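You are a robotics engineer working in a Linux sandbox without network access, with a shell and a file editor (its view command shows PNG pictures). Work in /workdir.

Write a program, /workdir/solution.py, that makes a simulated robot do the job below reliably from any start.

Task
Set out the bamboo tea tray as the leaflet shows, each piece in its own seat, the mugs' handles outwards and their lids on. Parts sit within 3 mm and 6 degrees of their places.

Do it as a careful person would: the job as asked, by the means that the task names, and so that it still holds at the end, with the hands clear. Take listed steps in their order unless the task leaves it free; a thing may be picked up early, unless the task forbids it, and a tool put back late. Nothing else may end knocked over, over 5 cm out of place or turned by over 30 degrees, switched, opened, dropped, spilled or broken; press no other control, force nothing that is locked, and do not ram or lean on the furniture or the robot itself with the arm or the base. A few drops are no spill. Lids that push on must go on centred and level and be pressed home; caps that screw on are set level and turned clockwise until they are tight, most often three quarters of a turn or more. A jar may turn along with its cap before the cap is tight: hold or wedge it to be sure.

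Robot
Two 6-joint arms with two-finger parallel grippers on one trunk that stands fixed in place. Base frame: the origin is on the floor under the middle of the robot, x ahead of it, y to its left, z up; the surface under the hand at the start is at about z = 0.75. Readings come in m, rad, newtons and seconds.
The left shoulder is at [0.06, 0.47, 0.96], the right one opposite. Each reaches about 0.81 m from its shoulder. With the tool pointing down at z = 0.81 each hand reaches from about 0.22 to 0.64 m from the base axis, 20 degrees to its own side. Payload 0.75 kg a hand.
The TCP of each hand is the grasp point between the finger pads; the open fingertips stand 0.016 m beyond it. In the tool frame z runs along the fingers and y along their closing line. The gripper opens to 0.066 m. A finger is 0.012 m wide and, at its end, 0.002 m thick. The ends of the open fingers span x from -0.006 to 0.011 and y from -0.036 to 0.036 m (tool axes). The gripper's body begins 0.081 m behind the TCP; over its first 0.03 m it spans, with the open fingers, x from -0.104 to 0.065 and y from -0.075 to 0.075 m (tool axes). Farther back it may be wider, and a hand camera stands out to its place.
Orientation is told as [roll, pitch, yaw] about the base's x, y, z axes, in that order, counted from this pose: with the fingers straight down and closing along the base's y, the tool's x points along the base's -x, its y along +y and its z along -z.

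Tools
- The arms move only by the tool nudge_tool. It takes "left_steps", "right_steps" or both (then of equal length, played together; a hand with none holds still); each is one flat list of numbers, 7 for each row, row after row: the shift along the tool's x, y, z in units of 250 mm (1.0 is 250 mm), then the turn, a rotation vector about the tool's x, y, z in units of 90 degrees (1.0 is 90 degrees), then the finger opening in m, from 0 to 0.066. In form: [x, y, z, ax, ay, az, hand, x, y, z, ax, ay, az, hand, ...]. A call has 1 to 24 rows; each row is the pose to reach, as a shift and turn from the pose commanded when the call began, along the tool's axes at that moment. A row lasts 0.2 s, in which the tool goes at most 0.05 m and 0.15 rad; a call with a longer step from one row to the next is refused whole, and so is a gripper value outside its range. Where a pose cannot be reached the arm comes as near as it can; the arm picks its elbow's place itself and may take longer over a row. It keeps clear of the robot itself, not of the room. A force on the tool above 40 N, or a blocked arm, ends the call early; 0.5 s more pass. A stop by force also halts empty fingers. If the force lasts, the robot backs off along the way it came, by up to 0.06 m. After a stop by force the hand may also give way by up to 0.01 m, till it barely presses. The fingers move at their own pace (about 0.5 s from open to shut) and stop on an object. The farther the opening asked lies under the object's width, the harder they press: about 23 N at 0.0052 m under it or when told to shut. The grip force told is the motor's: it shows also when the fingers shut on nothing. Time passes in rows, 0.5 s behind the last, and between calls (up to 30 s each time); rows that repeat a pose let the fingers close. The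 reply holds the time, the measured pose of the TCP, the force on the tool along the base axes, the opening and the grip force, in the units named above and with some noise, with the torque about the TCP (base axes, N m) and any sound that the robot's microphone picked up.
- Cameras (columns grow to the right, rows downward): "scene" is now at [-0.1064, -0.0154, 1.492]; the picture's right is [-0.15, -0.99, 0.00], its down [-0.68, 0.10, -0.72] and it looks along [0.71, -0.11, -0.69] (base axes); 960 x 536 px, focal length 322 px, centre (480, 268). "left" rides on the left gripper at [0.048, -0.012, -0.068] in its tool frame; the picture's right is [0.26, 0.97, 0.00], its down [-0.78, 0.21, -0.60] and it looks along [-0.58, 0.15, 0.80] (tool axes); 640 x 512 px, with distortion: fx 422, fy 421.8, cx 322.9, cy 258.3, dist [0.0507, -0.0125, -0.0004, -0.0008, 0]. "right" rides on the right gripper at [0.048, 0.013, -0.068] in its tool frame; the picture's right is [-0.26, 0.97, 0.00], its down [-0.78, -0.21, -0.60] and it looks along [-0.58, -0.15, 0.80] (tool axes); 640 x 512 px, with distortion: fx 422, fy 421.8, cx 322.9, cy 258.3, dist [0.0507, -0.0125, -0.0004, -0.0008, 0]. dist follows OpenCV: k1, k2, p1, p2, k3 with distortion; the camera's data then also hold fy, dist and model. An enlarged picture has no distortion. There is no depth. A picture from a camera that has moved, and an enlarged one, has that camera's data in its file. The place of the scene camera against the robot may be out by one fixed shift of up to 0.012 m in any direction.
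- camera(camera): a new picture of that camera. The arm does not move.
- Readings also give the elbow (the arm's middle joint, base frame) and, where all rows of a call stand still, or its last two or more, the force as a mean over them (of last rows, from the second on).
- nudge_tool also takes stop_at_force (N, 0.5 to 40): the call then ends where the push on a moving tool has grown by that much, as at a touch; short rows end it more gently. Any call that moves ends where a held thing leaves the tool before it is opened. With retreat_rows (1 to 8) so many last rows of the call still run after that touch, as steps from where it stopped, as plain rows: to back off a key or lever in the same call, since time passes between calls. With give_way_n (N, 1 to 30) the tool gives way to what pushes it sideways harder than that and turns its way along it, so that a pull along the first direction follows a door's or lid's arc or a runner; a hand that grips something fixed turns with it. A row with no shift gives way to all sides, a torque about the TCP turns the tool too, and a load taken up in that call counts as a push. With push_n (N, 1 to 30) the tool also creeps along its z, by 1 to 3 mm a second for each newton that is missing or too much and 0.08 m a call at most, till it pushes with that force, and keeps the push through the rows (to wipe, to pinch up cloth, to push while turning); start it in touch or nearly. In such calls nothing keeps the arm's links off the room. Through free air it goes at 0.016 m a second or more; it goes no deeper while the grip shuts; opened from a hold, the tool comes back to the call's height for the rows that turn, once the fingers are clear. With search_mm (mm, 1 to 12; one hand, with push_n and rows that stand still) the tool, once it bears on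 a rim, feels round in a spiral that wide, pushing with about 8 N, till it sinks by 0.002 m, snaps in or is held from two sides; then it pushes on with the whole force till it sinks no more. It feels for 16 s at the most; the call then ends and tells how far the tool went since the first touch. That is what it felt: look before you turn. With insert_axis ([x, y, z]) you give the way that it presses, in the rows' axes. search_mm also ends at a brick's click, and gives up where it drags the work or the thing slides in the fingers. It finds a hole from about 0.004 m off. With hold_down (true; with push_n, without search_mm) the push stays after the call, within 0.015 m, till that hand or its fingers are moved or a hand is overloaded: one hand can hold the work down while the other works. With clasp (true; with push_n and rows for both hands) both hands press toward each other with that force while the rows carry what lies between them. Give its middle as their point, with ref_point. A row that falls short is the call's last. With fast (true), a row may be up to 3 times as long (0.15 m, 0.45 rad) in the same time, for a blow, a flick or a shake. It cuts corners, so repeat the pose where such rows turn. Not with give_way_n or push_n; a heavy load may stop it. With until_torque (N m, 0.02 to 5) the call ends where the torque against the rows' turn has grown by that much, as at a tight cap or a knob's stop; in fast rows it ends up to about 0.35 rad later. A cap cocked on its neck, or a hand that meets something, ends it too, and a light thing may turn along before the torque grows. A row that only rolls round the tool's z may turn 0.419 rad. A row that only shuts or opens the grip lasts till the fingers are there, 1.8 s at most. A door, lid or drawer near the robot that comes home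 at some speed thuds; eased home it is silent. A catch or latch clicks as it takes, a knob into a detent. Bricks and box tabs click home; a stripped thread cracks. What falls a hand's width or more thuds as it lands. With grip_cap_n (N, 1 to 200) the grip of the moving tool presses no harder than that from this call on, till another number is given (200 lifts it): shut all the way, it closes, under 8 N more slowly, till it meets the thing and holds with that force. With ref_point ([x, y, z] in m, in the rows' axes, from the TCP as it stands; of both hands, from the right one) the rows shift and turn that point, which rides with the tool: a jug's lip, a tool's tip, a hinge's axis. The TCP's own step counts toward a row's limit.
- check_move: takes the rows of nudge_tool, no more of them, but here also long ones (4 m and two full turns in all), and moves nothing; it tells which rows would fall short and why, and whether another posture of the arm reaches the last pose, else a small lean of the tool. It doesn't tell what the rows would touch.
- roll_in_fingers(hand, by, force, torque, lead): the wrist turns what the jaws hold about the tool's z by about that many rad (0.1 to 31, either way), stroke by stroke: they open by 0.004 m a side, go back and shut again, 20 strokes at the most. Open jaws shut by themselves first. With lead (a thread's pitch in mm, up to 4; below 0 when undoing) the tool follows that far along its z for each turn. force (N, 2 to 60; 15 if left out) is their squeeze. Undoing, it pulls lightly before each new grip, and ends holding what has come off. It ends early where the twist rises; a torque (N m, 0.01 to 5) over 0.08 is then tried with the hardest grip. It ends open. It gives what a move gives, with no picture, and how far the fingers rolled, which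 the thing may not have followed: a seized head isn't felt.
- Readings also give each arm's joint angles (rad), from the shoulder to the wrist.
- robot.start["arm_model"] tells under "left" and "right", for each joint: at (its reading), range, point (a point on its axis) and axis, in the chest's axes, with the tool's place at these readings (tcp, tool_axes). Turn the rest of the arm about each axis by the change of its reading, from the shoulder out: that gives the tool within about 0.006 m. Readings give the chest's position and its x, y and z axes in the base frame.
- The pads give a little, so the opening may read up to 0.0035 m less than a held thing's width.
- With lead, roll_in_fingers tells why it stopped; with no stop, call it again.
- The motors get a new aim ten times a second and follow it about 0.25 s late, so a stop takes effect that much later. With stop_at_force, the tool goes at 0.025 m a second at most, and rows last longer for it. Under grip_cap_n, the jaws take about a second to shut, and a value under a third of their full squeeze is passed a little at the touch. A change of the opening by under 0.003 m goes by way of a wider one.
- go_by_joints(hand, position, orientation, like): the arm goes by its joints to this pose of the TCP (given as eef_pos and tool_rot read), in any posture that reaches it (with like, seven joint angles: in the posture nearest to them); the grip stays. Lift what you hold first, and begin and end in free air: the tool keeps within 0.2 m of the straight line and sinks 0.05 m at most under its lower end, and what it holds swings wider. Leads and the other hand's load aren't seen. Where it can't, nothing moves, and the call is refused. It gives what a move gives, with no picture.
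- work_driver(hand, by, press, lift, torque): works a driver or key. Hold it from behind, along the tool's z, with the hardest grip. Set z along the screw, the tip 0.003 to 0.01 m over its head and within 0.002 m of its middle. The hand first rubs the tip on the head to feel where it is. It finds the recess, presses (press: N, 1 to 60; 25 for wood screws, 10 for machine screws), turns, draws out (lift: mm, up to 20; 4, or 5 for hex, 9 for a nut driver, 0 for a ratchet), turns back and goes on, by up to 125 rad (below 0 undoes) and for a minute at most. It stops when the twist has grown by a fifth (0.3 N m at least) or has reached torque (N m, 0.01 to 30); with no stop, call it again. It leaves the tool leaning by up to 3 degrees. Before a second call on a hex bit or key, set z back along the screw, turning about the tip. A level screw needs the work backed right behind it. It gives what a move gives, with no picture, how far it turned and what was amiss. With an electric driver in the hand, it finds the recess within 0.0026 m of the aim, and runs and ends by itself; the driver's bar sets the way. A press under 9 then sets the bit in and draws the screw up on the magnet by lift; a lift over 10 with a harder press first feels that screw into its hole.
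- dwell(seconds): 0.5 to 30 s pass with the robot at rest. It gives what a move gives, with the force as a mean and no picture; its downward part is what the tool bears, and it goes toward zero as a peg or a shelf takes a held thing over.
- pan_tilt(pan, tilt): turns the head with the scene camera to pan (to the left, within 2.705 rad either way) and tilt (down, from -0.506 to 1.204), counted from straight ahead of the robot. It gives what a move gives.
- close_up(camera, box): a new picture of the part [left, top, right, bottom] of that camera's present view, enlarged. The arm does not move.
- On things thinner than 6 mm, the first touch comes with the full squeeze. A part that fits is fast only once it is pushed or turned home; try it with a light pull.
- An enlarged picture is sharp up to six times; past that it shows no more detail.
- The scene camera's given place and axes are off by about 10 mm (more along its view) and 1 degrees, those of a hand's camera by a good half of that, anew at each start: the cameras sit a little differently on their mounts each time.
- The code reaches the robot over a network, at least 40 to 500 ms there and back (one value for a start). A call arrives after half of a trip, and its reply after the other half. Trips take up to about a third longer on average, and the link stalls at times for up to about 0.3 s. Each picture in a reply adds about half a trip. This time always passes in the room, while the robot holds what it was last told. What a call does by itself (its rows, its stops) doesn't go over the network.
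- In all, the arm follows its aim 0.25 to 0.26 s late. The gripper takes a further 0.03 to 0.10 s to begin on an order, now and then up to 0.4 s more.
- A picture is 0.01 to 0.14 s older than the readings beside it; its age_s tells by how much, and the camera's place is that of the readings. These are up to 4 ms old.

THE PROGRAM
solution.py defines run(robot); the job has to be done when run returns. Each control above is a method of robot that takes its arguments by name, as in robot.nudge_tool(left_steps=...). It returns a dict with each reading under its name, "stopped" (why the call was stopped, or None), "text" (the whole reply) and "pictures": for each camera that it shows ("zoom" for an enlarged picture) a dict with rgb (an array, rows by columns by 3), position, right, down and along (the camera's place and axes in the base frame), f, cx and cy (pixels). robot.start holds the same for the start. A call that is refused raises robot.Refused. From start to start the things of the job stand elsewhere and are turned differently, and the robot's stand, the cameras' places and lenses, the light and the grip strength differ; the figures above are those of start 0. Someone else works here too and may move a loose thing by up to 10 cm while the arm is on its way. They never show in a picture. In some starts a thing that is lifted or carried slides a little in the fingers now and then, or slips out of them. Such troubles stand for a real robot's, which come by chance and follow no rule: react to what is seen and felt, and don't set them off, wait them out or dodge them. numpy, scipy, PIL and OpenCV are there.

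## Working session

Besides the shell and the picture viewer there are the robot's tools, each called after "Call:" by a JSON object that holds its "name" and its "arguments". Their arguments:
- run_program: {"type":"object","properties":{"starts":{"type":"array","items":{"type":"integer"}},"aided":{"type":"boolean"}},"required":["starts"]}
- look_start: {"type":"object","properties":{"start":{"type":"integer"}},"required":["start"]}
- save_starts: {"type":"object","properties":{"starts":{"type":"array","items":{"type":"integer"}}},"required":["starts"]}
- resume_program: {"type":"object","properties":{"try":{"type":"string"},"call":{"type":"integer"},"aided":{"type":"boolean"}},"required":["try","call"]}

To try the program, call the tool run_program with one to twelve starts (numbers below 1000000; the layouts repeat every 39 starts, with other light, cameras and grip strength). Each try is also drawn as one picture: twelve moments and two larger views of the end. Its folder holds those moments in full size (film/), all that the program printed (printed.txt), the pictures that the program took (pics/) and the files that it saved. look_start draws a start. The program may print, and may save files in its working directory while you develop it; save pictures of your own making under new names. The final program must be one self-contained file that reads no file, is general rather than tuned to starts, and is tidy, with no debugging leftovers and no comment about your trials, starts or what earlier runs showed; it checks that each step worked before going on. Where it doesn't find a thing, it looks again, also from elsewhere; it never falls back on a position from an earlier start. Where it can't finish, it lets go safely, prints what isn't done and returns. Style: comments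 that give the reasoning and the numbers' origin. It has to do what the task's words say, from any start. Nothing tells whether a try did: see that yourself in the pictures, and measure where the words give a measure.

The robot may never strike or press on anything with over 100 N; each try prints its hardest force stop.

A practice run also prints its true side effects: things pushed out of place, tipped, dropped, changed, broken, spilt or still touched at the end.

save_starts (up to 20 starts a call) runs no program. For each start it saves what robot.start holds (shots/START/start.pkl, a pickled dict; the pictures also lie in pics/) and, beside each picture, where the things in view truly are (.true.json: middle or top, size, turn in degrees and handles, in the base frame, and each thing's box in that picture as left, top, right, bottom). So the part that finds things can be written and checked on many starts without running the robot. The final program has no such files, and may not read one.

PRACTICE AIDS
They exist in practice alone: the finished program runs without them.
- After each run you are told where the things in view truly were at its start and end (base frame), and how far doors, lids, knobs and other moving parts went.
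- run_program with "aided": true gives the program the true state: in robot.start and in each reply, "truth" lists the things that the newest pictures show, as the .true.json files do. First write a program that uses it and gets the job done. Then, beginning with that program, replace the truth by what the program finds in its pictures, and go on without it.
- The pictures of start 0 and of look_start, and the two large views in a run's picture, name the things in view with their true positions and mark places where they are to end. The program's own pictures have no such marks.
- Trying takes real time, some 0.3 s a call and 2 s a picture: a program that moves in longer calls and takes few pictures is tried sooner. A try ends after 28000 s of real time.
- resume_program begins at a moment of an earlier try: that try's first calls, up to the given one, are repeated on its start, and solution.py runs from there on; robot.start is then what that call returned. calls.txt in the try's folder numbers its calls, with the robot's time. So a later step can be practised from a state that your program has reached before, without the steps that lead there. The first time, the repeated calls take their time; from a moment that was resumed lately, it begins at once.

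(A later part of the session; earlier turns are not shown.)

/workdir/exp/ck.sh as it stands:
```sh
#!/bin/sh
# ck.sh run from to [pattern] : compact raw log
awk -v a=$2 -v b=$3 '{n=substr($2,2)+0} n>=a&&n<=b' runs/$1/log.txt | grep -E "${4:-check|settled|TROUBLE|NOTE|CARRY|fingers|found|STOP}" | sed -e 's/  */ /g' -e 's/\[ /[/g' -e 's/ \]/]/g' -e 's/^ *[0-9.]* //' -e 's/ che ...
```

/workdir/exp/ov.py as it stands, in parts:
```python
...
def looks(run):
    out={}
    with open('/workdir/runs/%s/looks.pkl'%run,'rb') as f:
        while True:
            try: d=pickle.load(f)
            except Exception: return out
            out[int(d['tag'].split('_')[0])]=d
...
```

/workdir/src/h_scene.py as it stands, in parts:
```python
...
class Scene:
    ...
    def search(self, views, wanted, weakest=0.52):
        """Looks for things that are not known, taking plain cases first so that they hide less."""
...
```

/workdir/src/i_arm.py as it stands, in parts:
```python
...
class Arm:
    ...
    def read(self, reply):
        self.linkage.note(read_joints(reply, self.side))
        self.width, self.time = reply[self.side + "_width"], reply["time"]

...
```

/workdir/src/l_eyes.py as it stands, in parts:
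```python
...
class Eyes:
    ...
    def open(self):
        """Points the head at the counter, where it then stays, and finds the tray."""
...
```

View /workdir/tmp/a.png

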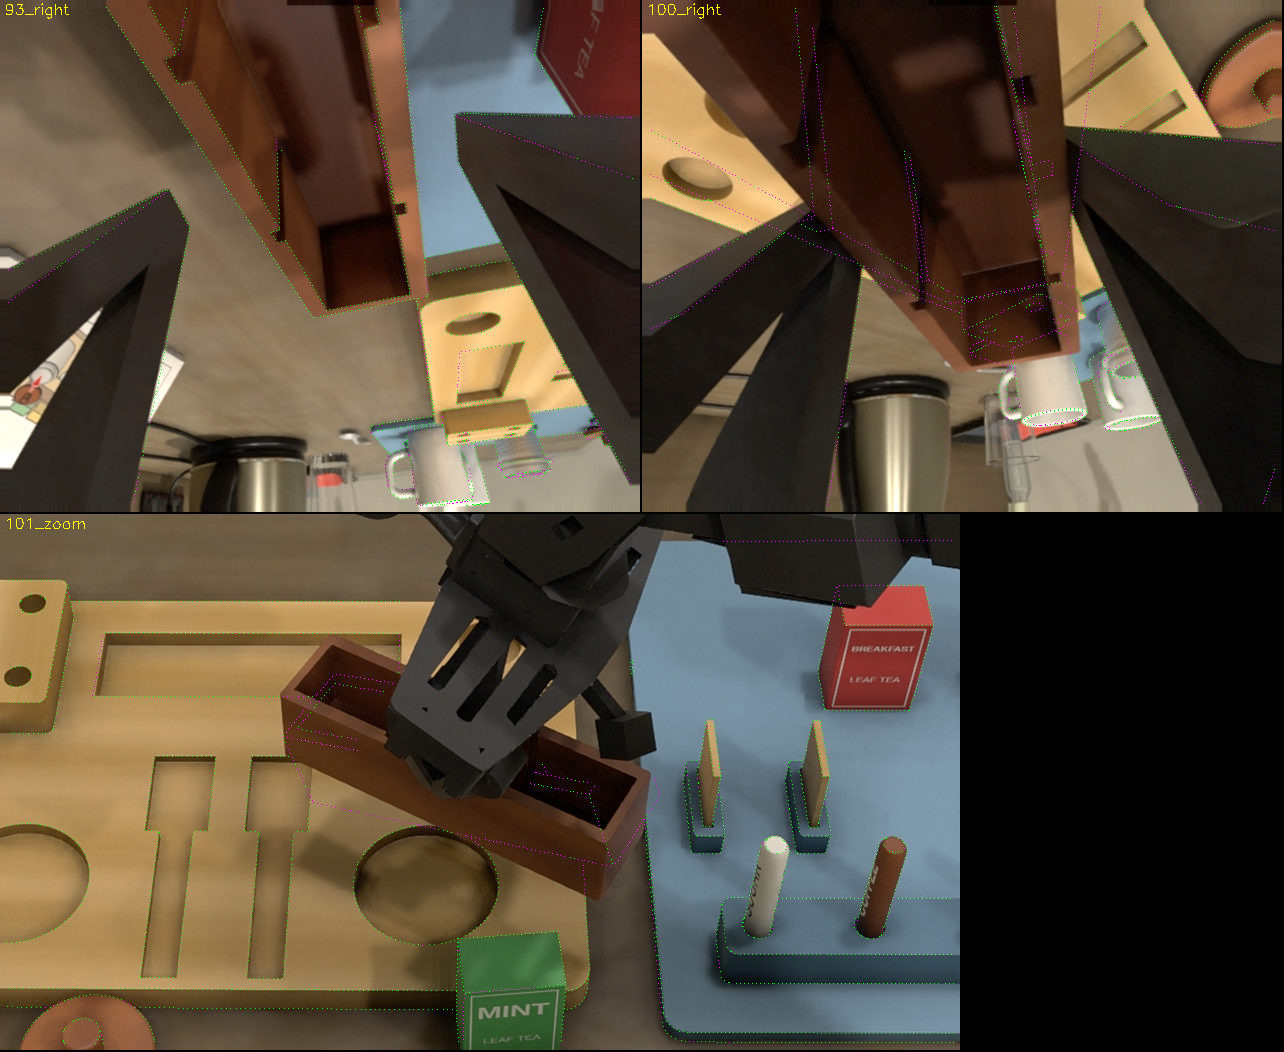

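```bash
cd /workdir && W=150 exp/ck.sh 016_start2 43 125 'check|TROUBLE|NOTE|CARRY|fingers|STOP|STROKE|settled' | head -60
```

```text
c43 NOTE tray [0.2 0.1 0.]
c43 NOTE tray [0.2 0.1 0.]
c43 NOTE tray [0.2 0.1 0.]
c43 CARRY organiser [540.1 -362.6 778.1] tilt 0 seat [75. -3. 6.] right cost 0.5 w42 pad[0. 0.6 26.3] lean 20>20 seat drop 0 cpu 27
c49 T 0.85 e[0.1 -0.3 0.1] tilt 0/0
c53 fingers r asked 0.0 read 41.2
c63 T 0.90 h[0.5 0.3 0.1 -0.4 -0.1 -1.2] s[-0.5 -0.6 0.2 1.2 -0.1 32.2] e[-0.1 -1. 0.2] tilt 1/1
c67 T 0.82 h[0.5 0.2 0.1 -0.4 -0.2 -1.2] s[0. -0.1 0.3 -0. 0. 14.3] e[-0.1 -1.5 0.4] tilt 0/0
c67 S [0. -0.1 0.3 -0. 0. 14.3]
c70 T 0.74 h[0.4 0.3 0.1 -0.3 -0.1 -1.2] s[0.1 -0.1 0. 0.4 -0.1 10.] e[0.4 -1.7 0.1] tilt 0/0
c70 STROKE organiser goal 6.0 got 10.0 [0.1 -0.1 0. 0.4 -0.1 10.] bend 0.68 wrist 1.07
c74 T 0.72 h[0.4 0.3 0.1 -0.3 -0.1 -1.2] s[0.1 -0.1 0.3 0.5 0.3 15.4] e[0.4 -1.3 0.5] tilt 0/0
c77 S [-0.1 0. -0. -0.4 0.1 12.9]
c80 T 0.74 h[0.4 -1.1 0. 0. -0.1 -1.3] s[1.6 0. 0.1 0.5 1.8 8.3] e[0.3 -1.3 0.4] tilt 2/2
c80 STROKE organiser goal 6.0 got 9.2 [1.6 0. 0.1 0.5 1.8 8.3] bend 0.68 wrist 1.07
c84 T 0.73 h[0.4 -1.1 0. 0.1 -0.1 -1.3] s[-0.1 -0.1 -0.1 0.6 -0.4 14.] e[0.4 -1.8 0.1] tilt 0/0
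c85 S [0.1 0. -0.1 -0.1 0.1 12.3]
c88 T 0.76 h[0.4 -1.9 -0.1 0.2 -0.1 -1.4] s[1. -0.1 -0. 0.1 1.7 8.7] e[-0.1 -1.2 -0.2] tilt 1/1
c88 STROKE organiser goal 6.0 got 8.9 [1. -0.1 -0. 0.1 1.7 8.7] bend 0.65 wrist 1.09
c93 T 0.82 h[0.5 -1.9 -0.1 0.1 -0.1 -1.3] s[0. -0.2 0.2 1.3 0.5 15.3] e[0. -1.9 0.5] tilt 0/0
c97 S [0.1 -0.2 -0.1 0.6 -0.2 15.2]
c100 T 0.74 h[0.5 -1.9 -0.1 0.2 -0.1 -1.2] s[-0. -0.1 0. 0.2 -0.2 10.1] e[0. -1.6 0.2] tilt 0/0
c100 STROKE organiser goal 6.0 got 10.1 [-0. -0.1 0. 0.2 -0.2 10.1] bend 0.63 wrist 1.12
c104 T 0.73 h[0.5 -1.9 -0.1 0.2 -0.1 -1.3] s[-0.1 0.1 0.2 -0.8 0.1 13.7] e[0. -1.3 -0.1] tilt 0/0
c104 S [-0.1 0.1 0.2 -0.8 0.1 13.7]
c107 T 0.70 h[0.6 -2.1 -0.1 0.2 -0.1 -1.3] s[0.3 -0.3 0.1 0.9 1.2 10.3] e[-0.5 -1.4 0.5] tilt 0/0
c107 STROKE organiser goal 6.0 got 10.3 [0.3 -0.3 0.1 0.9 1.2 10.3] bend 0.63 wrist 1.12
c112 T 0.81 h[0.6 -2.1 -0.1 0.2 -0.1 -1.2] s[0.1 -0.1 -0.2 1.4 1.1 16.9] e[0.1 -1.4 0.1] tilt 0/0
c116 S [-0.1 -0. -0. 1. 0.5 13.]
c119 T 0.71 h[0.5 -1.7 -0.1 0.2 -0.1 -1.2] s[0.1 -0.4 0.1 1.6 1.6 10.1] e[0.2 -1.8 0.2] tilt 0/0
c119 STROKE organiser goal 6.0 got 10.1 [0.1 -0.4 0.1 1.6 1.6 10.1] bend 0.62 wrist 1.12
c124 T 0.83 h[0.5 -1.7 -0.1 0.1 -0.1 -1.2] s[0.2 -0.2 0.1 -0.1 0.9 15.8] e[-0.5 -1.6 -0.1] tilt 0/0
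```

```bash
cd /workdir && W=150 exp/ck.sh 016_start2 125 378 'STROKE|TROUBLE|NOTE|CARRY' | sed 's/STROKE organiser//; s/bend.*//' ; W=200 exp/ck.sh 016_start2 60 70 'see|watcher'; python3 - <<'E'
exec(open('/workdir/exp/ov.py').read().split("if __name__")[0])
L=looks('016_start2')
for n in (49,63,67,100,200,250,300,378,420):
    k=min(L,key=lambda c:abs(c-n)); d=L[k]
    print(k,[(np.round(p[:3,3]*1e3,1),round(np.degrees(np.arctan2(p[1,0],p[0,0])),2)) for nme,kn,p in d['things'] if nme in('tray',)])
E
```

```text
c130  goal 6.0 got 9.7 [0.5 -0.1 0.1 0. 1.5 9.7] 
c139  goal 6.0 got 10.2 [0.3 -0.3 0. 0.1 1.9 10.2] 
c148  goal 6.0 got 12.0 [1. -0.2 0. 1.4 0.6 11.9] 
c160  goal 6.0 got 9.4 [0.7 -0.1 0. -0.4 1.5 9.4] 
c167  goal 6.0 got 9.5 [0.5 -0.1 -0. 0.8 3.1 9.5] 
c179  goal 6.0 got 8.9 [1. -0.1 -0. 0.9 1.3 8.8] 
c189  goal 6.0 got 9.2 [0.7 -0.2 -0.1 0.4 2.3 9.2] 
c200  goal 6.0 got 5.7 [0. 0.1 -0. 0.9 -0.2 5.7] 
c203  goal -5.3 got 2.4 [-0. -0. -0. 0.8 -0.2 2.4] 
c214  goal 6.0 got 9.0 [0.3 -0.1 0. 0.5 -0.2 9.] 
c222  goal 6.0 got 10.5 [2.6 -0.2 -0.1 0.7 2.8 8.2] 
c233  goal 6.0 got 10.0 [0. -0.3 -0.2 2.7 -0.3 10.] 
c245  goal 6.0 got 10.0 [0. -0.1 0. -1.1 -0.2 10.] 
c254  goal 6.0 got 11.1 [2.6 0.2 0.1 0.7 2.9 8.8] 
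c261  goal 6.0 got 7.9 [0.1 0. 0. 0.7 -0.3 7.9] 
c261 TROUBLE in put_down the organiser does not go into its seat
c272 CARRY organiser [515. -50.1 836.] tilt 1 seat [75. -3. 6.] right cost 1.4 w42 pad[-0.2 -0.2 32.5] lean 11>12 seat drop 0 cpu 65
c289  goal 6.0 got 9.0 [1.5 -0.3 0. 0.9 1.9 8.] 
c300  goal 6.0 got 9.0 [2.5 0. 0. 0.7 2.7 6.7] 
c309  goal 6.0 got 11.4 [1.2 -0.2 0.1 0.6 1.8 10.9] 
c321  goal 6.0 got 9.0 [3.8 0.1 0. 0.7 1.8 5.1] 
c332  goal 6.0 got 40.4 [1.3 -1.8 -0. 1.2 1.3 39.2] 
c337 NOTE rethink in put_down 
c337 NOTE new leg right cost 3.8 w42 pad[-0.1 -0. 32.6] lean 6>4 relay [277.9 -1.4 750.]
c347 CARRY organiser [278.9 -0.4 770.3] tilt 0 seat [75. -3. 6.] right cost 0.8 w42 pad[0. 0.6 26.3] lean 20>20 seat drop 0 cpu 76
c370  goal 6.0 got 6.1 [0.4 0.1 -0. 0.1 0.2 6.1] 
c373  goal -4.9 got 1.6 [-0.1 -0.1 0.2 0.2 0.6 1.6] 
c378 CARRY coffee stick [304.5 -337.8 800.7] tilt 0 seat [95. 108. 17.] right cost 1.4 w12 pad[0. 0.2 72.8] lean 50>50 seat drop 0 cpu 83
c60 watcher [363.3 325.7 987.5] cpu 0.3
c61 see 61_right org:0.76 tra:0.94
c62 see 62_leftzoom tra:0.87 org:0.76 rigmat:0.99 grecar:0.77 redcar:0.89 yelcar:0.72
c63 see 63_zoom tra:0.91 org:0.90 mug:0.98 grecar:0.87 lefmat:0.58 rigmat:0.74 inf:0.82
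c65 see 65_right org:0.78 tra:0.93
c66 see 66_leftzoom tra:0.87 org:0.72 rigmat:0.95 grecar:0.78 redcar:0.94 mug:0.79
c67 see 67_zoom tra:0.92 org:0.82 mug:0.99 grecar:0.95 lefmat:0.57 rigmat:0.75 inf:0.82
c69 see 69_right org:0.79 tra:0.94
c70 see 70_leftzoom tra:0.88 org:0.74 rigmat:0.97 grecar:0.79 redcar:0.94 mug:0.73
49 [(array([439.7, -45.1, 750.1]), np.float64(-0.01))]
63 [(array([439.9, -46. , 750.1]), np.float64(-0.1))]
67 [(array([439.9, -46.3, 750.1]), np.float64(-0.13))]
100 [(array([439.8, -46.3, 750.1]), np.float64(-0.13))]
200 [(array([439.8, -46.2, 750.1]), np.float64(-0.12))]
250 [(array([439.9, -46.2, 750.1]), np.float64(-0.12))]
300 [(array([439.3, -45.5, 750.1]), np.float64(0.02))]
378 [(array([439.6, -45.3, 750.1]), np.float64(0.07))]
418 [(array([439.4, -45.3, 750. ]), np.float64(0.03))]
```

```bash
cd /workdir && W=150 exp/ck.sh 016_start2 64 100 'move|settled|STROKE' | cut -c1-130; python3 exp/ov.py 016_start2 1.5 640x330 70 80 67 100
```

```text
c64 move r pace 3.8 miss [0.5 0.4 -0.1] dq [0.4 1.7 -3. -1.2 -0.3 6.2] F [-6.1 -4.2 -1.6] w 41.2
c67 S [0. -0.1 0.3 -0. 0. 14.3]
c68 move r pace 2.5 miss [-0.3 0.4 -3.6] dq [1.4 7.6 -3.3 -1.5 -2.4 2.5] F [5.5 2.8 0.5] w 41.2
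c70 STROKE organiser goal 6.0 got 10.0 [0.1 -0.1 0. 0.4 -0.1 10.] bend 0.68 wrist 1.07
c71 move r pace 3.8 miss [-0.8 -0.4 -1.3] dq [0.8 1.3 1. -2.1 1.5 4.2] F [4.4 4.5 0.4] w 41.2
c72 move r pace 3.8 miss [0.2 0.1 -0.8] dq [0.5 0.4 2. -1.4 -4.4 6.5] F [-9. -6.6 -1.4] w 41.2
c75 move r pace 10.0 miss [0.4 0.3 2.5] dq [0.9 -4.5 0.1 -3. 0.7 0.8] F [2.9 2. -1.1] w 41.2
c76 move r pace 10.0 miss [-0.3 0.1 2.2] dq [0.1 -4.6 1.7 0.8 2.3 -1.4] F [-4.2 -2.5 -2.2] w 41.2
c77 move r pace 10.0 miss [0.3 -0.1 0.1] dq [-0.8 0.2 -0.3 1.1 -0.4 -1.3] F [8.4 5.1 -0.9] w 41.2
c77 S [-0.1 0. -0. -0.4 0.1 12.9]
c78 move r pace 2.5 miss [-0.3 -0.4 -1.8] dq [1. 1.8 1.5 -3.8 -1.7 3.4] F [1.8 1.6 -1.7] w 41.2
c80 STROKE organiser goal 6.0 got 9.2 [1.6 0. 0.1 0.5 1.8 8.3] bend 0.68 wrist 1.07
c81 move r pace 3.8 miss [-0.7 -0.5 -0.3] dq [0.4 2. -4.2 -2.5 8. 4.9] F [11.5 7.8 -1.2] w 41.2
c82 move r pace 3.8 miss [-0.2 0.9 0.4] dq [0.5 0.2 -0.9 3.1 -0.7 0.1] F [4.1 1.7 -1.4] w 41.2
c85 move r pace 10.0 miss [0. 0. 0.7] dq [0.5 0.1 -3.2 -2.2 3.7 -0.3] F [7.3 5.1 -1.6] w 41.2
c85 S [0.1 0. -0.1 -0.1 0.1 12.3]
c86 move r pace 2.5 miss [0. -0.3 -1.9] dq [0. 3.5 -0.9 -1.3 -1. 2.2] F [8. 6.1 -1.2] w 41.2
c88 STROKE organiser goal 6.0 got 8.9 [1. -0.1 -0. 0.1 1.7 8.7] bend 0.65 wrist 1.09
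c89 move r pace 3.8 miss [-0.1 -0.3 -0.8] dq [0.9 -0.2 2.4 -3.8 -2.2 4.] F [5.5 4.2 -0.5] w 41.2
c90 move r pace 3.8 miss [-0.5 -0.1 0.1] dq [0.4 -4. 7.9 0.6 -5.3 1.3] F [-10.8 -7.7 -2.1] w 41.2
c94 move r pace 10.0 miss [-0.8 -0.5 -1.5] dq [0.3 2.6 -0.9 -1.1 3.6 0.5] F [-5.7 -3.6 -1.4] w 41.2
c95 move r pace 10.0 miss [-1.3 -0.7 0.8] dq [0. -9.4 16. 2.1 -6.5 -5.1] F [10.9 6.9 -1.] w 41.2
c96 move r pace 10.0 miss [-0.1 -0. 2.4] dq [0.2 -4.2 0. -0.9 3.7 0.4] F [12.7 9.2 -2.3] w 41.2
c97 move r pace 10.0 miss [-0.3 -0. -2.3] dq [-0.1 5.1 -2.7 1. 0.8 -1.3] F [-4.8 -3.3 -1.8] w 41.2
c97 S [0.1 -0.2 -0.1 0.6 -0.2 15.2]
c98 move r pace 2.5 miss [0.4 0.4 -3.8] dq [0.1 7.7 -2.3 1. -5.7 -0.5] F [-12.4 -9.2 -1.3] w 41.2
c100 STROKE organiser goal 6.0 got 10.1 [-0. -0.1 0. 0.2 -0.2 10.1] bend 0.63 wrist 1.12
```

View /workdir/tmp/a.png

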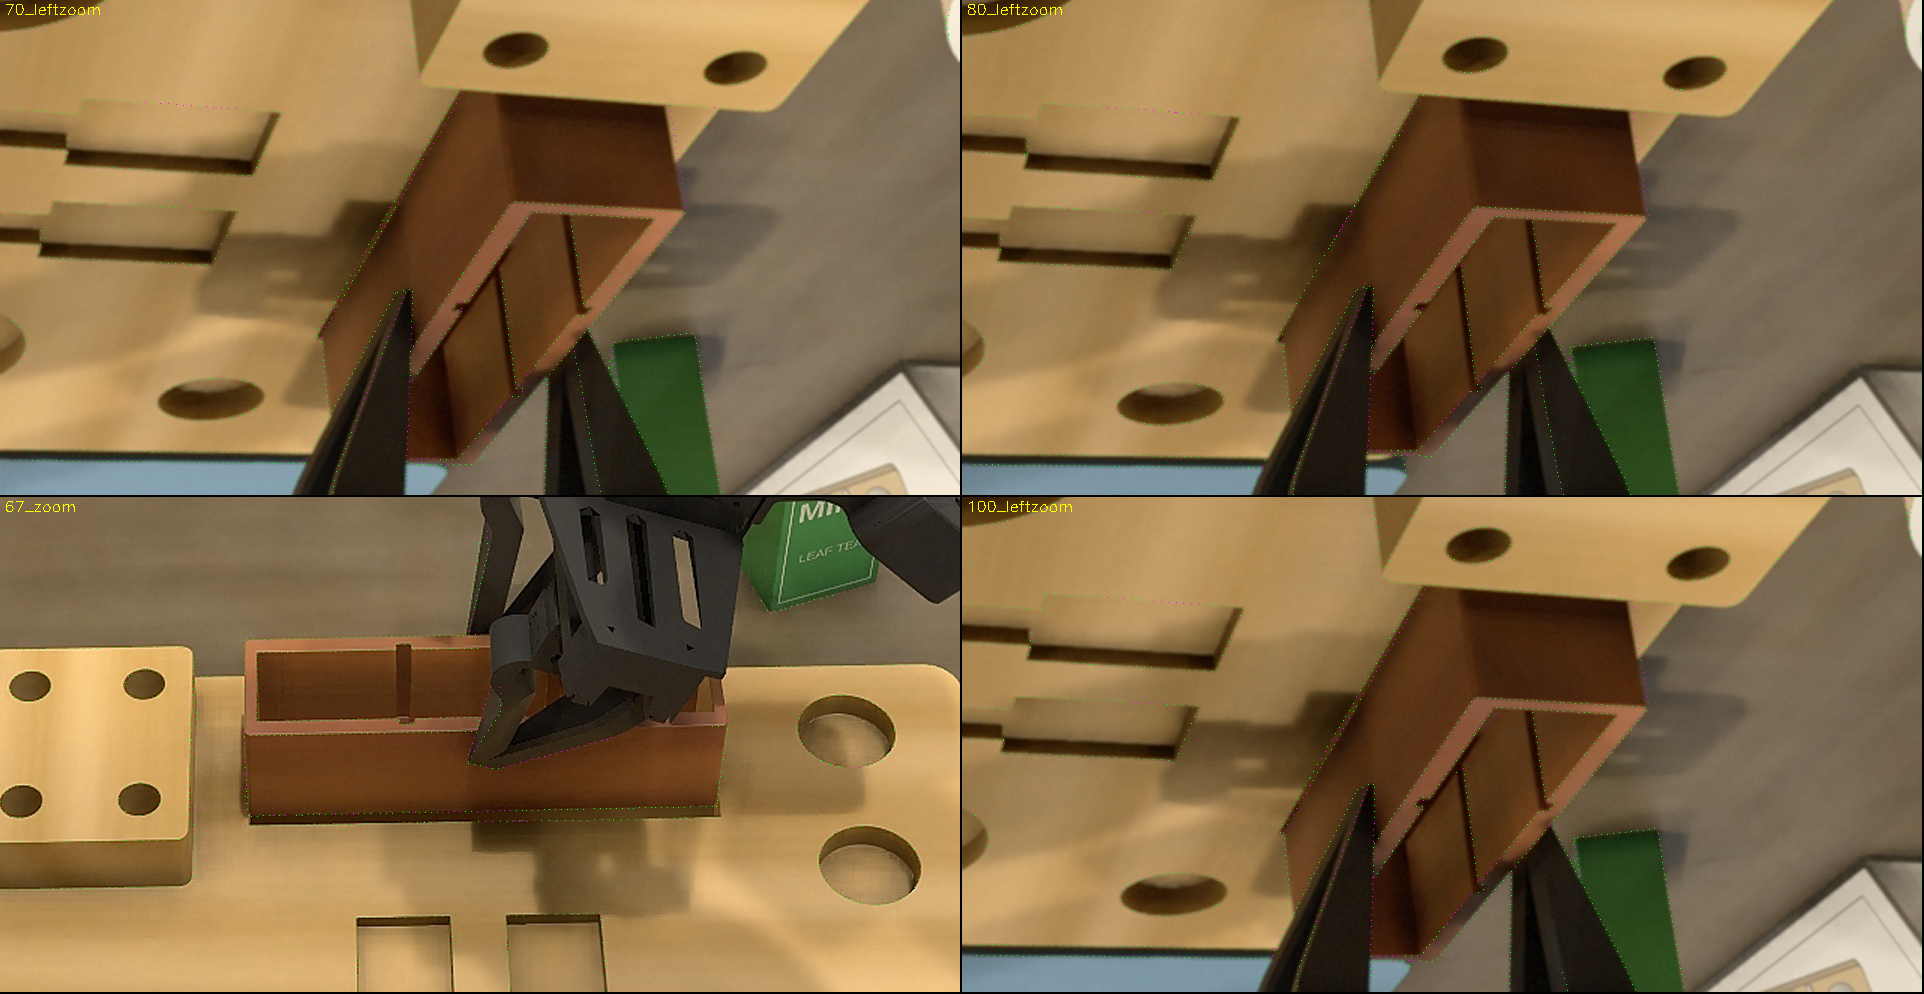

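```bash
cd /workdir && cat > exp/t_strokes.py <<'E'
import re,glob,sys,numpy as np,collections
D=collections.defaultdict(list)
for f in sorted(sum([glob.glob('/workdir/runs/%s_start*/log.txt'%r) for r in sys.argv[1].split(',')],[])):
    last=None
    for l in open(f):
        if 'CARRY' in l:
            seat=re.search(r'seat \[([^]]*)\]',l).group(1).split(); side=re.findall(r'(left|right) cost',l)[-1][0]
        m=re.search(r'settled ([a-z ]+) \[([^]]*)\]',l)
        if m: last=np.array(m.group(2).split(),float)
        m=re.search(r'STROKE ([a-z ]+) goal (\S+) got (\S+) \[([^]]*)\] bend (\S+)',l)
        if m:
            D[m.group(1).split()[-1]].append((f.split('/')[3],last is not None,float(m.group(2)),float(m.group(3)),np.array(m.group(4).split(),float),last,float(m.group(5)),side,seat)); last=None
if __name__=='__main__':
  for k in sys.argv[2:]:
    print(k)
    for r,first,goal,got,s,last,bend,side,seat in D[k]:
        if first: print(r[2:3]+r[9:],side,'IN ' if got<goal+1.8 else '   ',got,s,'from',last[3:5],bend)
E
python3 exp/t_strokes.py 015,016 organiser | grep -v "^62" ; grep -n "ORGANISER_POCKET\|def organiser\|def tray" -A0 src/*.py; sed -n 1,140p src/c_things.py
```

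```text
organiser
50 r     9.3 [ 0.1  0.8  0.2 -1.8 -0.5  9.3] from [0.4 0.2] 0.57
50 r     8.9 [ 0.1 -0.   0.   0.9 -0.5  8.9] from [ 0.3 -0.2] 0.56
50 r     9.7 [ 0.2 -0.   0.1 -1.3 -0.2  9.7] from [-1.8 -1.6] 0.59
50 r     9.8 [-0.2  0.4  0.2 -2.2 -0.9  9.8] from [ 0.7 -0. ] 0.59
50 r     9.4 [ 0.2 -0.   0.2 -1.7  0.9  9.4] from [-1.  -0.2] 0.6
50 r     9.3 [ 0.2  0.2  0.3 -0.9  0.1  9.3] from [0.8 0.1] 0.59
50 r     12.3 [ 0.4  0.3  0.2 -1.2  0.5 12.3] from [ 0.2 -1. ] 0.61
50 r     9.7 [ 0.3  0.   0.1 -0.7  1.8  9.7] from [-1.1  1.4] 0.6
50 r     9.9 [ 0.4 -0.1 -0.   1.   0.6  9.9] from [ 0.4 -0.3] 0.6
50 r     8.7 [ 0.5  0.2 -0.  -0.6  0.7  8.7] from [-2.2 -0.9] 0.6
50 r IN  5.1 [-0.2 -0.1 -0.1 -0.2 -0.9  5.1] from [0.6 0.6] 0.6
511 r     10.6 [ 0.3  0.4 -0.  -0.6 -0.2 10.7] from [0.5 0.1] 0.87
511 r     9.0 [ 0.7 -0.1 -0.  -0.7  0.3  9. ] from [0.2 0.1] 0.87
511 r IN  5.5 [-0.3 -0.2 -0.2 -0.3 -1.4  5.5] from [ 0.1 -0.5] 0.86
514 r     8.7 [-1.8  0.2  0.  -0.3 -1.8  7.5] from [ 0.2 -0.3] 0.78
514 r IN  6.2 [-0.2  0.1  0.1 -0.4 -0.8  6.2] from [ 0.2 -0.3] 0.82
518 r     9.4 [ 1.9  0.2  0.  -0.7  0.6  7.9] from [0.3 0.2] 1.11
518 r IN  3.0 [-0.6 -0.3  0.1 -0.5 -0.7  3. ] from [-0.1 -0.5] 1.1
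59 r IN  5.2 [ 0.2  0.  -0.1  0.  -0.6  5.2] from [ 0.7 -0.4] 0.87
60 r     8.0 [-0.   0.6  0.1 -0.1 -0.8  8. ] from [ 0.4 -0.5] 0.64
60 r     9.4 [ 0.5  0.3  0.1 -0.6 -0.4  9.4] from [-0.2  0. ] 0.66
60 r     9.6 [ 0.1 -0.1  0.2 -0.8  0.6  9.6] from [-0.1  1.4] 0.65
60 r     9.4 [ 0.2  0.2  0.4 -1.9  0.3  9.4] from [-0.  2.] 0.66
60 r     9.5 [ 0.2 -0.1  0.3 -1.3  0.   9.5] from [-1.1  0.3] 0.66
60 r IN  7.4 [-0.2  0.9 -0.  -0.2 -0.1  7.4] from [0.2 0.7] 0.63
61 r     10.2 [ 0.1 -0.2  0.1  1.1  0.7 10.2] from [0.  0.1] 0.71
61 r IN  4.5 [-0.1  0.3  0.  -0.5 -1.6  4.5] from [-0.1  0.2] 0.71
614 r     10.1 [ 0.1 -0.3 -0.   1.6  0.2 10.1] from [1.6 0.6] 0.86
614 r IN  5.2 [-0.2  0.1  0.2  0.6 -1.1  5.2] from [0.4 0.3] 0.86
618 r     10.0 [ 0.1  0.6  0.4 -0.7 -0.3 10. ] from [-1.7 -0.7] 1.08
618 r IN  4.9 [-0.3  0.2  0.1 -0.7 -0.3  4.9] from [ 0.1 -0.4] 1.08
64 r     9.6 [ 0.4 -0.3 -0.1  0.6  0.2  9.6] from [-1.4 -1.1] 0.67
64 r     9.8 [ 0.  -0.1 -0.1  0.5 -0.7  9.8] from [-0.2 -1. ] 0.64
64 r IN  6.4 [ 0.1 -0.1  0.  -0.6 -1.4  6.4] from [-1.9 -0.7] 0.66
64 r IN  3.0 [-0.1  0.  -0.  -0.3 -1.   3. ] from [ 0.3 -0.1] 0.66
65 l     10.3 [-0.1 -0.5  0.1  1.2 -2.  10.3] from [ 1.  -0.2] 0.4
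65 l     8.4 [ 0.1 -0.1 -0.  -0.2 -0.5  8.4] from [0.8 0.3] 0.4
65 l     9.2 [-0.1  0.2 -0.2 -0.2 -1.4  9.2] from [0.1 0.3] 0.38
65 l     9.3 [-0.3 -0.2 -0.2  0.1 -1.6  9.3] from [0.1 0.2] 0.41
65 l     11.2 [ 0.1 -0.1 -0.2 -0.1 -2.  11.2] from [0.  0.1] 0.41
65 l IN  5.0 [ 0.   0.  -0.2  0.3 -1.2  5. ] from [0.2 0.9] 0.41
src/c_things.py:21:ORGANISER_POCKET = (75, -3)
--
src/c_things.py:89:def tray_kind():
--
src/c_things.py:95:               + [(oblong(*ORGANISER_POCKET, 44, 156), 6)])
--
src/c_things.py:131:def organiser_kind():
--
src/o_job.py:9:    organiser = Seat("organiser", tray, (*ORGANISER_POCKET, 6), 10, 0.6)
# --------------------------------------------------------------------------
# The things of the job.  Sizes are in mm and were measured by fitting these
# models to enlarged camera pictures; colours are those of a lit, level face.
# Each frame has its origin in the middle of the foot and z up.
# --------------------------------------------------------------------------

COUNTER = (64, 56, 42)
BAMBOO = (128, 103, 60)
FELT = (74, 100, 114)
WOOD = (98, 54, 33)
CHINA = (170, 166, 155)
STEEL = (115, 113, 108)
FOIL = (46, 83, 137)
RED, YELLOW, GREEN = (135, 46, 40), (169, 130, 36), (53, 106, 58)
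BLACK = (22, 22, 21)

TRAY_TOP, BLOCK_TOP, MAT_TOP = 16, 40, 8
STICK_HOLES = [(95, 108), (95, 146), (45, 108), (45, 146)]
MILK_POCKETS = [(90, -128), (32, -128)]
MUG_POCKETS = [(-62, 96), (-62, -96)]
ORGANISER_POCKET = (75, -3)
SPOON_GROOVES = (24, -24)
DIVIDER_GROOVES = (25, -25)
RACK_HOLES = [(-114.5, y) for y in (75, 25, -25, -75)]
DIVIDER_SLOTS = [(-34.5, 90), (-34.5, 40)]


def dimmed(colour):
    return tuple(0.8 * c for c in colour)


def box(low, high):
    """A solid for the distance checks: (is round, middle, half sizes)."""
    low, high = np.array(low) * MM, np.array(high) * MM
    return False, (low + high) / 2, (high - low) / 2


def ring(inner, outer, low, high, x=0, y=0):
    """An upright tube; its half sizes are half the wall, the wall's radius and half the height."""
    inner = inner or -outer
    return (True, np.array([x, y, (low + high) / 2]) * MM,
            np.array([outer - inner, outer + inner, high - low]) * MM / 2)


class Kind:
    """What the things of one sort share.

    spins: how many turns about its z leave it alike (0 for a round thing).
    rests: the axes of its own that can point up when it lies loose.
    twins: turns that leave it so nearly alike that each has to be tried on a picture.
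    inked: lines across its print; only that tells its top from its foot.
    """

    def __init__(self, name, patches, solids, colours, spins=1, rests=(Z,), mass=0.02, twins=(),
                 inked=None):
        self.name, self.solids, self.colours, self.inked = name, solids, colours, inked
        self.spins, self.rests, self.mass = spins, [unit(np.array(r, float)) for r in rests], mass
        self.mesh = Mesh(patches, valleys=name == "lid")
        self.skin = self.mesh.surface_points(max(5 * MM, self.mesh.radius / 7))
        self.girth = np.median(np.ptp(self.mesh.bounds, axis=0))
        self.is_board = self.girth > 0.2
        self.is_slim = name.endswith(("stick", "divider"))  # it does not stand by itself
        # The share of its edges that a picture usually confirms; things hide part of a board.
        self.usual = 0.65 if self.is_board else 0.85
        self.plain = 0.25 if name == "divider" else 0.5  # edge-on, a divider shows little colour
        self.twins = [pose_of(turn(angle * DEG * Z)) for angle in twins]
        self.upended = turned_about(np.eye(4), self.mesh.middle, np.pi * X)

    def likes(self, count=24):
        """The turns in its own frame that leave it alike."""
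        angles = np.linspace(0, 2 * np.pi, self.spins or count, endpoint=False)
        return np.array([pose_of(turn(a * Z)) for a in angles])

    def apart(self, a, b):
        """The angle between two orientations, leaving out the turns that change nothing."""
        if self.spins == 0:
            return float(np.arccos(np.clip(a[:3, 2] @ b[:3, 2], -1, 1)))
        return min(turn_angle(a[:3, :3] @ like[:3, :3], b) for like in self.likes())

    def aligned(self, pose, like):
        """The same thing in the same place, with its frame turned as nearly like another as can be."""
        relative = pose[:3, :3].T @ like[:3, :3]
        angle = np.arctan2(relative[1, 0] - relative[0, 1], relative[0, 0] + relative[1, 1])
        if self.spins:
            angle = np.round(angle * self.spins / (2 * np.pi)) * 2 * np.pi / self.spins
        return pose @ pose_of(turn(angle * Z))


def tray_kind():
    groove = np.array([(-114, -8.3), (-32, -8.3), (-32, -15.2), (14, -15.2),
                       (14, 15.2), (-32, 15.2), (-32, 8.3), (-114, 8.3)])
    pockets = ([(circle(x, y, 34), 8) for x, y in MUG_POCKETS]
               + [(circle(x, y, 16.4, 28), 6) for x, y in MILK_POCKETS]
               + [(groove + [0, y], 11) for y in SPOON_GROOVES]
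               + [(oblong(*ORGANISER_POCKET, 44, 156), 6)])
    patches = slab(oblong(0, 0, 240, 340, 12), 0, TRAY_TOP, BAMBOO, pockets, 19.3)
    patches += slab(oblong(70, 127, 84, 70, 4), TRAY_TOP, BLOCK_TOP, BAMBOO,
                    [(circle(x, y, 6.8, 20), TRAY_TOP + 1) for x, y in STICK_HOLES], 19.3)
    return Kind("tray", patches, [box((-120, -170, 0), (120, 170, TRAY_TOP)),
                                  box((28, 92, 0), (112, 162, BLOCK_TOP))], [BAMBOO])


def left_mat_kind():
    patches = slab(oblong(0, 0, 340, 234.5, 10), 0, MAT_TOP, FELT, step=500)
    solids = [box((-170, -117, 0), (170, 117, MAT_TOP))]
    for x, length in ((123, 28), (24.5, 20), (-37.5, 28), (-136, 20)):  # rests for the spoons
        patches += slab(oblong(x, 0, length, 23, 1), MAT_TOP, 14, FELT, step=500)
        solids.append(box((x - length / 2, -11.5, 0), (x + length / 2, 11.5, 14)))
    return Kind("left mat", patches, solids, [FELT])


def right_mat_kind():
    patches = slab(oblong(0, 0, 310, 234.5, 10), 0, MAT_TOP, FELT, step=500)
    patches += slab(oblong(-114.5, 0, 30, 180, 5), MAT_TOP, 32, FELT,
                    [(circle(x, y, 6.8, 20), MAT_TOP + 1) for x, y in RACK_HOLES], 19.3)
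    solids = [box((-155, -117, 0), (155, 117, MAT_TOP)), box((-130, -90, 0), (-99, 90, 32))]
    for x, y in DIVIDER_SLOTS:
        patches += slab(oblong(x, y, 46, 14.5, 2), MAT_TOP, 22, FELT,
                        [(oblong(x, y, 35, 5), MAT_TOP + 1)], 9.3)
        solids.append(box((x - 23, y - 7.5, 0), (x + 23, y + 7.5, 22)))
    return Kind("right mat", patches, solids, [FELT])


def stick_kind(name, colour):
    profile = [(4.4, 0), (6, 2.6), (6, 82.4), (4.4, 85)]
    inked = np.array([[(x, y, z) for z in np.linspace(54, 70, 13)] for x, y in circle(0, 0, 6, 16)])
    return Kind(name, turned(profile, colour, 20), [ring(0, 6, 0, 85)], [colour], 0, (Z, X), 0.005,
                inked=inked * MM)


def organiser_kind():
    side = [(15, -73)]
    for y in sorted(DIVIDER_GROOVES):
        side += [(15, y - 2.5), (17.5, y - 2.5), (17.5, y + 2.5), (15, y + 2.5)]
    side = np.array(side + [(15, 73)])
    patches = slab(oblong(0, 0, 42, 154), 0, 40, WOOD, [(np.vstack([side, -side]), 4)], 7.3)
    solids = [box((15, -77, 0), (21, 77, 40)), box((-21, -77, 0), (-15, 77, 40)),
              box((-21, 73, 0), (21, 77, 40)), box((-21, -77, 0), (21, -73, 40)),
              box((-21, -77, 0), (21, 77, 4))]
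    return Kind("organiser", patches, solids, [WOOD], 2, (Z, X, -Z), 0.08)
```

```bash
cd /workdir && cat > exp/t_strokes2.py <<'E'
import sys; sys.argv=[sys.argv[0],sys.argv[1]]
exec(open('/workdir/exp/t_strokes.py').read())
np.set_printoptions(precision=1,suppress=True,linewidth=200)
dep=dict(organiser=10,stick=23,divider=36,milk=10,carton=52,spoon=8,mug=8,infuser=52,lid=5)
for k in D:
    seats=sorted({tuple(e[-1]) for e in D[k]})
    for st in seats:
        E=[e for e in D[k] if tuple(e[-1])==st and e[1] and abs(e[2]-(dep[k]-4))<0.1 or (tuple(e[-1])==st and e[1] and k=='lid')]
        I=np.array([e[4][3:5] for e in E if e[3]<e[2]+1.8]).reshape(-1,2); O=np.array([e[4][3:5] for e in E if e[3]>=e[2]+1.8]).reshape(-1,2)
        if len(I): print('%-9s %-16s in %2d out %2d  mean %s min %s max %s | out mean %s'%(k,' '.join(st),len(I),len(O),I.mean(0),I.min(0),I.max(0),O.mean(0) if len(O) else ''))
E
python3 exp/t_strokes2.py 015,016; python3 exp/t_strokes.py 015,016 divider | cut -c1-90 | head -75
```

```text
organiser 75. -3. 6.       in 14 out 53  mean [-0.1 -0.8] min [-0.7 -1.6] max [0.9 0.2] | out mean [0.1 0.5]
stick     45. 108. 17.     in 14 out  4  mean [ 0.1 -0.7] min [-0.7 -1.6] max [1.1 0.6] | out mean [ 0.1 -0.7]
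stick     45. 146. 17.     in 13 out 10  mean [-0.  -0.4] min [-0.9 -1.1] max [0.8 0.4] | out mean [ 1.5 -0.8]
stick     95. 108. 17.     in 12 out  8  mean [ 0.1 -0.6] min [-0.9 -1.1] max [1.6 0. ] | out mean [ 1.  -0.2]
stick     95. 146. 17.     in 16 out  7  mean [-0.2 -0.2] min [-5.4 -2.8] max [2.3 0.8] | out mean [ 1.  -0.6]
divider   0. -25. 4.       in 12 out 19  mean [-0.4 -0.2] min [-1.  -0.5] max [0.3 0.4] | out mean [ 0.6 -0.5]
divider   0. 25. 4.        in 12 out 16  mean [-0.3 -0.1] min [-0.7 -0.6] max [0.3 0.5] | out mean [ 1.1 -0.6]
milk      32. -128. 6.     in 13 out  2  mean [-0.4 -0.5] min [-1.1 -1.5] max [0.4 0.9] | out mean [-0.8  1.1]
milk      90. -128. 6.     in 15 out  3  mean [-0.1 -0.6] min [-1.2 -2. ] max [0.9 0.4] | out mean [-0.2 -0.3]
carton    0. -50. 4.       in 13 out  1  mean [-0.6 -0.9] min [-2.3 -2.3] max [1.  0.9] | out mean [ 1.3 -1.5]
carton    0. 0. 4.         in 13 out  2  mean [-0.1 -1. ] min [-1.4 -4.1] max [1.6 0.7] | out mean [ 1.4 -1.1]
carton    0. 50. 4.        in 12 out  0  mean [ 0.1 -0.9] min [-2.5 -2.2] max [1.1 0.5] | out mean 
spoon     -50. -24. 11.    in 12 out  1  mean [-0.2 -0.2] min [-2.  -2.5] max [0.9 1. ] | out mean [1.2 0.4]
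spoon     -50. 24. 11.     in 18 out  5  mean [-0.1  0. ] min [-2.5 -1.4] max [2.8 1.8] | out mean [ 2.4 -0.7]
mug       -62. -96. 8.     in 21 out  4  mean [0.1 0.4] min [-1.7 -1.6] max [2.  2.1] | out mean [0.6 1.9]
mug       -62. 96. 8.      in 15 out  2  mean [-0.5  0.1] min [-2.6 -1. ] max [2.3 1.8] | out mean [-0.1 -0.5]
infuser   0. 0. 33.        in 25 out  6  mean [0.3 0.3] min [-2.  -3.6] max [3.2 2.3] | out mean [-0.4  1. ]
lid       0. 0. 59.        in 21 out  2  mean [0.3 0.1] min [-2.1 -1. ] max [2.  1.9] | out mean [1.5 0.4]
divider
50 l     36.4 [ 0.  -0.2 -0.3  1.4 -2.6 36.4] from [-0.2 -0.2] 0.74
50 l IN  32.2 [-0.2  0.2  0.2 -0.3  0.5 32.2] from [1.1 0.3] 0.76
511 r IN  32.1 [ 0.3  0.1 -0.3 -0.7 -0.3 32.1] from [0.3 1.4] 0.54
511 r     35.2 [ 0.2  0.1  0.  -0.7 -0.2 35.2] from [-0.3 -0.1] 0.78
511 r IN  30.5 [ 0.   0.2  0.  -0.6 -0.4 30.5] from [-0.7 -1. ] 0.77
511 r IN  -0.4 [-0.4 -0.4  0.  -0.4 -0.5 -0.4] from [ 1.2 -0.1] 0.78
514 r IN  31.6 [ 0.2 -0.1  0.1 -0.7 -0.4 31.6] from [-0.4 -1.2] 0.76
514 r IN  33.5 [ 0.1  0.3 -0.5 -0.4 -0.5 33.5] from [-0.9 -0.2] 0.8
514 r IN  33.7 [ 0.1  0.1 -0.1 -0.7  0.1 33.7] from [-1.4 -1. ] 0.82
514 r IN  31.6 [-0.1  0.4 -0.  -0.3  0.2 31.6] from [-0.4 -0.1] 0.97
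518 r     35.5 [ 0.3 -0.3  0.1  1.7  1.  35.5] from [-1.5 -0.5] 0.44
518 r     34.9 [-0.1 -0.8 -0.1  1.5 -0.4 34.9] from [0.5 1. ] 0.45
518 r     35.2 [ 0.2 -0.2  0.1  1.1  0.2 35.2] from [0.8 0.2] 0.44
518 r     34.7 [-0.1 -0.4 -0.1  1.7 -0.9 34.7] from [ 0.4 -0.4] 0.43
518 r IN  29.5 [ 0.1 -0.1 -0.1  0.3 -0.3 29.5] from [0.1 0. ] 0.43
518 r IN  1.2 [-0.   0.1  0.5  0.6 -0.2  1.3] from [0.5 2.2] 0.45
518 r     33.8 [ 0.2 -0.1  0.1  0.3  0.4 33.8] from [ 0.3 -0.3] 0.84
59 r IN  31.9 [ 0.2 -0.3 -0.1 -0.1 -0.1 31.9] from [0.3 0.2] 0.88
59 r     36.1 [ 3.4 -0.3 -1.1 -0.9  2.  36.1] from [ 0.1 -0.2] 0.91
59 r     35.2 [ 0.3 -0.1 -0.  -0.8 -0.  35.2] from [-0.  -0.3] 0.86
59 r IN  32.8 [ 0.  -0.1  0.1 -0.5 -0.5 32.8] from [ 0.  -0.1] 0.86
60 l     35.8 [ 0.1 -0.  -0.1  0.9 -0.6 35.8] from [ 0.1 -0.2] 0.81
60 l     34.7 [-0.1  0.1  0.1  0.6 -0.4 34.7] from [-1.3  0.9] 0.8
60 l     35.4 [ 0.2 -1.6 -0.2  0.4 -1.5 35.4] from [-0.5  1.2] 0.79
60 l     36.7 [-0.2 -0.  -0.3  0.9 -1.5 36.7] from [ 0.1 -0.3] 0.8
60 l IN  29.1 [-0.   0.2  0.2 -0.3 -0.3 29.1] from [-1.   0.2] 0.8
60 r     34.6 [ 0.2 -0.   0.2  0.3  0.2 34.6] from [-0.4 -0.3] 0.47
60 r IN  32.3 [ 0.2 -0.  -0.  -1.  -0.5 32.3] from [-0.4 -0.3] 0.49
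61 r IN  33.2 [ 0.1  0.1  0.  -0.5 -0.3 33.2] from [-0.4 -0. ] 0.82
61 r     35.5 [ 0.1  0.1  0.2  0.4  0.6 35.5] from [ 0.2 -0.2] 0.87
61 r     35.7 [ 0.  -0.   0.1  0.6  0.6 35.7] from [0.1 0.2] 0.88
61 r     35.8 [ 0.  -0.7 -1.   2.6  0.9 35.9] from [0.1 0.2] 0.87
61 r     35.6 [ 0.1  0.2 -0.   0.5  0.5 35.6] from [ 0.1 -0.3] 0.87
61 r     35.6 [-0.   0.2  0.1 -0.5  0.2 35.6] from [-0.9  0.1] 0.88
61 r     35.5 [-0.4  0.1  0.2  0.6  0.7 35.5] from [-0.   0.8] 0.87
61 r IN  33.3 [ 0.3  0.2 -0.  -0.6 -0.5 33.3] from [ 0.1 -0.4] 0.89
614 r IN  32.0 [ 0.1 -0.2  0.2 -0.5 -0.1 32. ] from [-0.9 -0.1] 0.81
614 r     33.9 [ 0.4  1.8  0.1 -0.8 -0.6 33.9] from [-0.3 -0.3] 0.89
614 r IN  32.3 [ 0.1  0.2 -0.1 -0.8 -0.4 32.3] from [-0.3  0.1] 0.92
618 r     34.0 [-0.1 -0.1  0.1  0.  -0.1 34. ] from [-0.3 -0.7] 0.57
618 r     34.9 [ 0.2 -0.  -0.2  0.2  0.2 34.9] from [1.  1.8] 0.57
618 r IN  31.7 [-0.1  0.  -0.1 -0.6 -0.4 31.7] from [0.3 0. ] 0.57
618 r     1.5 [ 0.3 -0.3 -0.1 -0.1 -0.1  1.5] from [-0.3  0.3] 0.58
618 r IN  32.5 [ 0.   0.1  0.   0.3 -0.4 32.5] from [ 0.2 -0.5] 0.81
62 r IN  32.8 [ 0.1  0.2 -0.1  0.2  0.1 32.8] from [-1.1 -1.2] 0.8
62 r IN  31.4 [-0.  -0.  -0.   0.3 -0.  31.4] from [-1.  -0.3] 0.85
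64 r     36.2 [ 2.4  0.7  1.2 -0.3  2.2 36.2] from [ 0.9 -0.5] 0.84
64 r IN  31.3 [ 0.1 -0.1 -0.3 -0.6  0.5 31.3] from [0.7 0.5] 0.8
64 r IN  31.9 [-0.1  0.2  0.2 -0.4  0.4 31.9] from [-0.5  0.2] 0.84
65 l     36.1 [ 0.4 -0.6  0.1  1.5 -0.9 36.1] from [-0.   0.5] 0.95
65 l     36.4 [-0.3 -0.6  0.1  2.7 -1.9 36.4] from [ 0.6 -0.3] 0.94
65 l     36.4 [-0.1 -0.3 -0.3  1.3 -1.6 36.4] from [0.4 0.1] 0.94
65 l     36.3 [ 0.  -0.6  0.2  2.5 -1.2 36.2] from [0.4 0.6] 0.94
65 l IN  31.7 [ 0.1  0.1 -0.1 -0.2 -0.6 31.7] from [-0.3  1.4] 0.95
65 l     36.4 [-0.5 -0.8  0.4  1.8 -2.5 36.4] from [-0.1  0. ] 0.83
65 l     36.3 [-0.2 -0.3  0.3  1.  -1.1 36.3] from [1.1 1.2] 0.83
65 l     36.2 [-0.2 -0.3 -0.2  1.3 -2.1 36.2] from [1.3 0.3] 0.83
65 l     36.6 [-0.2 -0.6 -0.1  1.8 -2.8 36.6] from [-0.5 -0. ] 0.83
65 l     36.3 [-0.3 -0.4  0.   0.8 -2.3 36.3] from [-0.2 -0.6] 0.83
65 l     36.4 [-0.3 -0.5  0.2  1.6 -1.8 36.4] from [0.3 0.4] 0.83
65 l     36.5 [-0.4 -0.6  0.1  1.3 -2.8 36.5] from [-0.4 -0.8] 0.83
65 l IN  32.5 [ 0.   0.1 -0.1 -0.1 -0.1 32.5] from [-1.1  0.9] 0.84
```

```bash
cd /workdir && W=170 exp/ck.sh 016_start2 1050 1090 'see [0-9]*_l|found|refind|NOTE|handle|check|CARRY|fingers|TROU' ; python3 exp/ov.py 016_start2 1 0 1080 1084 1080r
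```

```text
c1050 T 0.78 s[-0.1 -0.1 0.7 -0.7 0.6 0.2] e[-0.8 -1.6 -0.2] tilt 0/0
c1050 CARRY mug [553.3 429.5 791.3] tilt 1 seat [-62. 96. 8.] left cost 1.0 w5 pad[12.1 28.6 73.2] lean 21>20 seat drop 0 cpu 245
c1058 handle turned 4.5 True
c1058 see 1058_left lefmat:0.84 mug:0.70 inf:0.73
c1058 refind mug True cpu 0.7
c1060 see 1060_left mug:0.76 lefmat:0.82 inf:0.51
c1060 T 0.76 e[0.5 -0.7 -1.] tilt 1/0
c1065 fingers l asked 0.0 read 4.9
c1067 TROUBLE in move stopped in row 10 (left hand): the held thing left the tool; the commanded pose is now the measured one
c1068 fingers l asked 10.0 read 9.8
c1075 found mug 0.96 [496.9 442.7 774.8] tilt 88 e[-0.1 -0.3 -1.2] tilt 88/89
c1076 CARRY mug [496.9 442.7 774.8] tilt 88 seat [-62. 96. 8.] left cost 3.2 w6 pad[-26.2 -16.3 77.6] lean 38>50 seat drop 0 cpu 256
c1080 see 1080_left mug:0.54 inf:0.71 lefmat:0.53
c1080 found mug 0.68 [514.2 459. 770.5] tilt 88 e[17.2 16. -5.5] tilt 88/89
c1080 refind mug True cpu 5.7
c1080 NOTE rethink in pick 
c1080 CARRY mug [514.2 459. 770.5] tilt 88 seat [-62. 96. 8.] left cost 5.2 w6 pad[10.9 -28.9 73.2] lean 51>40 relay [361.3 353.4 758.4] cpu 265
c1084 NOTE handle turned 93.3 True
c1084 see 1084_left mug:0.76 inf:0.62 lefmat:0.46!
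c1084 refind mug True cpu 2.5
c1084 NOTE rethink in pick 
c1084 CARRY mug [497. 443.1 775.3] tilt 88 seat [-62. 96. 8.] left cost 3.2 w6 pad[-26.2 -16.3 77.6] lean 39>50 seat drop 0 cpu 269
c1088 see 1088_left mug:0.53 inf:0.71 lefmat:0.49!
c1088 found mug 0.69 [514.3 459.3 770.4] tilt 88 e[17.3 16.3 -5.6] tilt 88/89
c1088 refind mug True cpu 4.9
c1088 NOTE rethink in pick 
c1088 CARRY mug [514.3 459.3 770.4] tilt 88 seat [-62. 96. 8.] left cost 5.9 w6 pad[10.9 -28.9 73.2] lean 50>40 relay [278.3 462.2 750.] cpu 277
```

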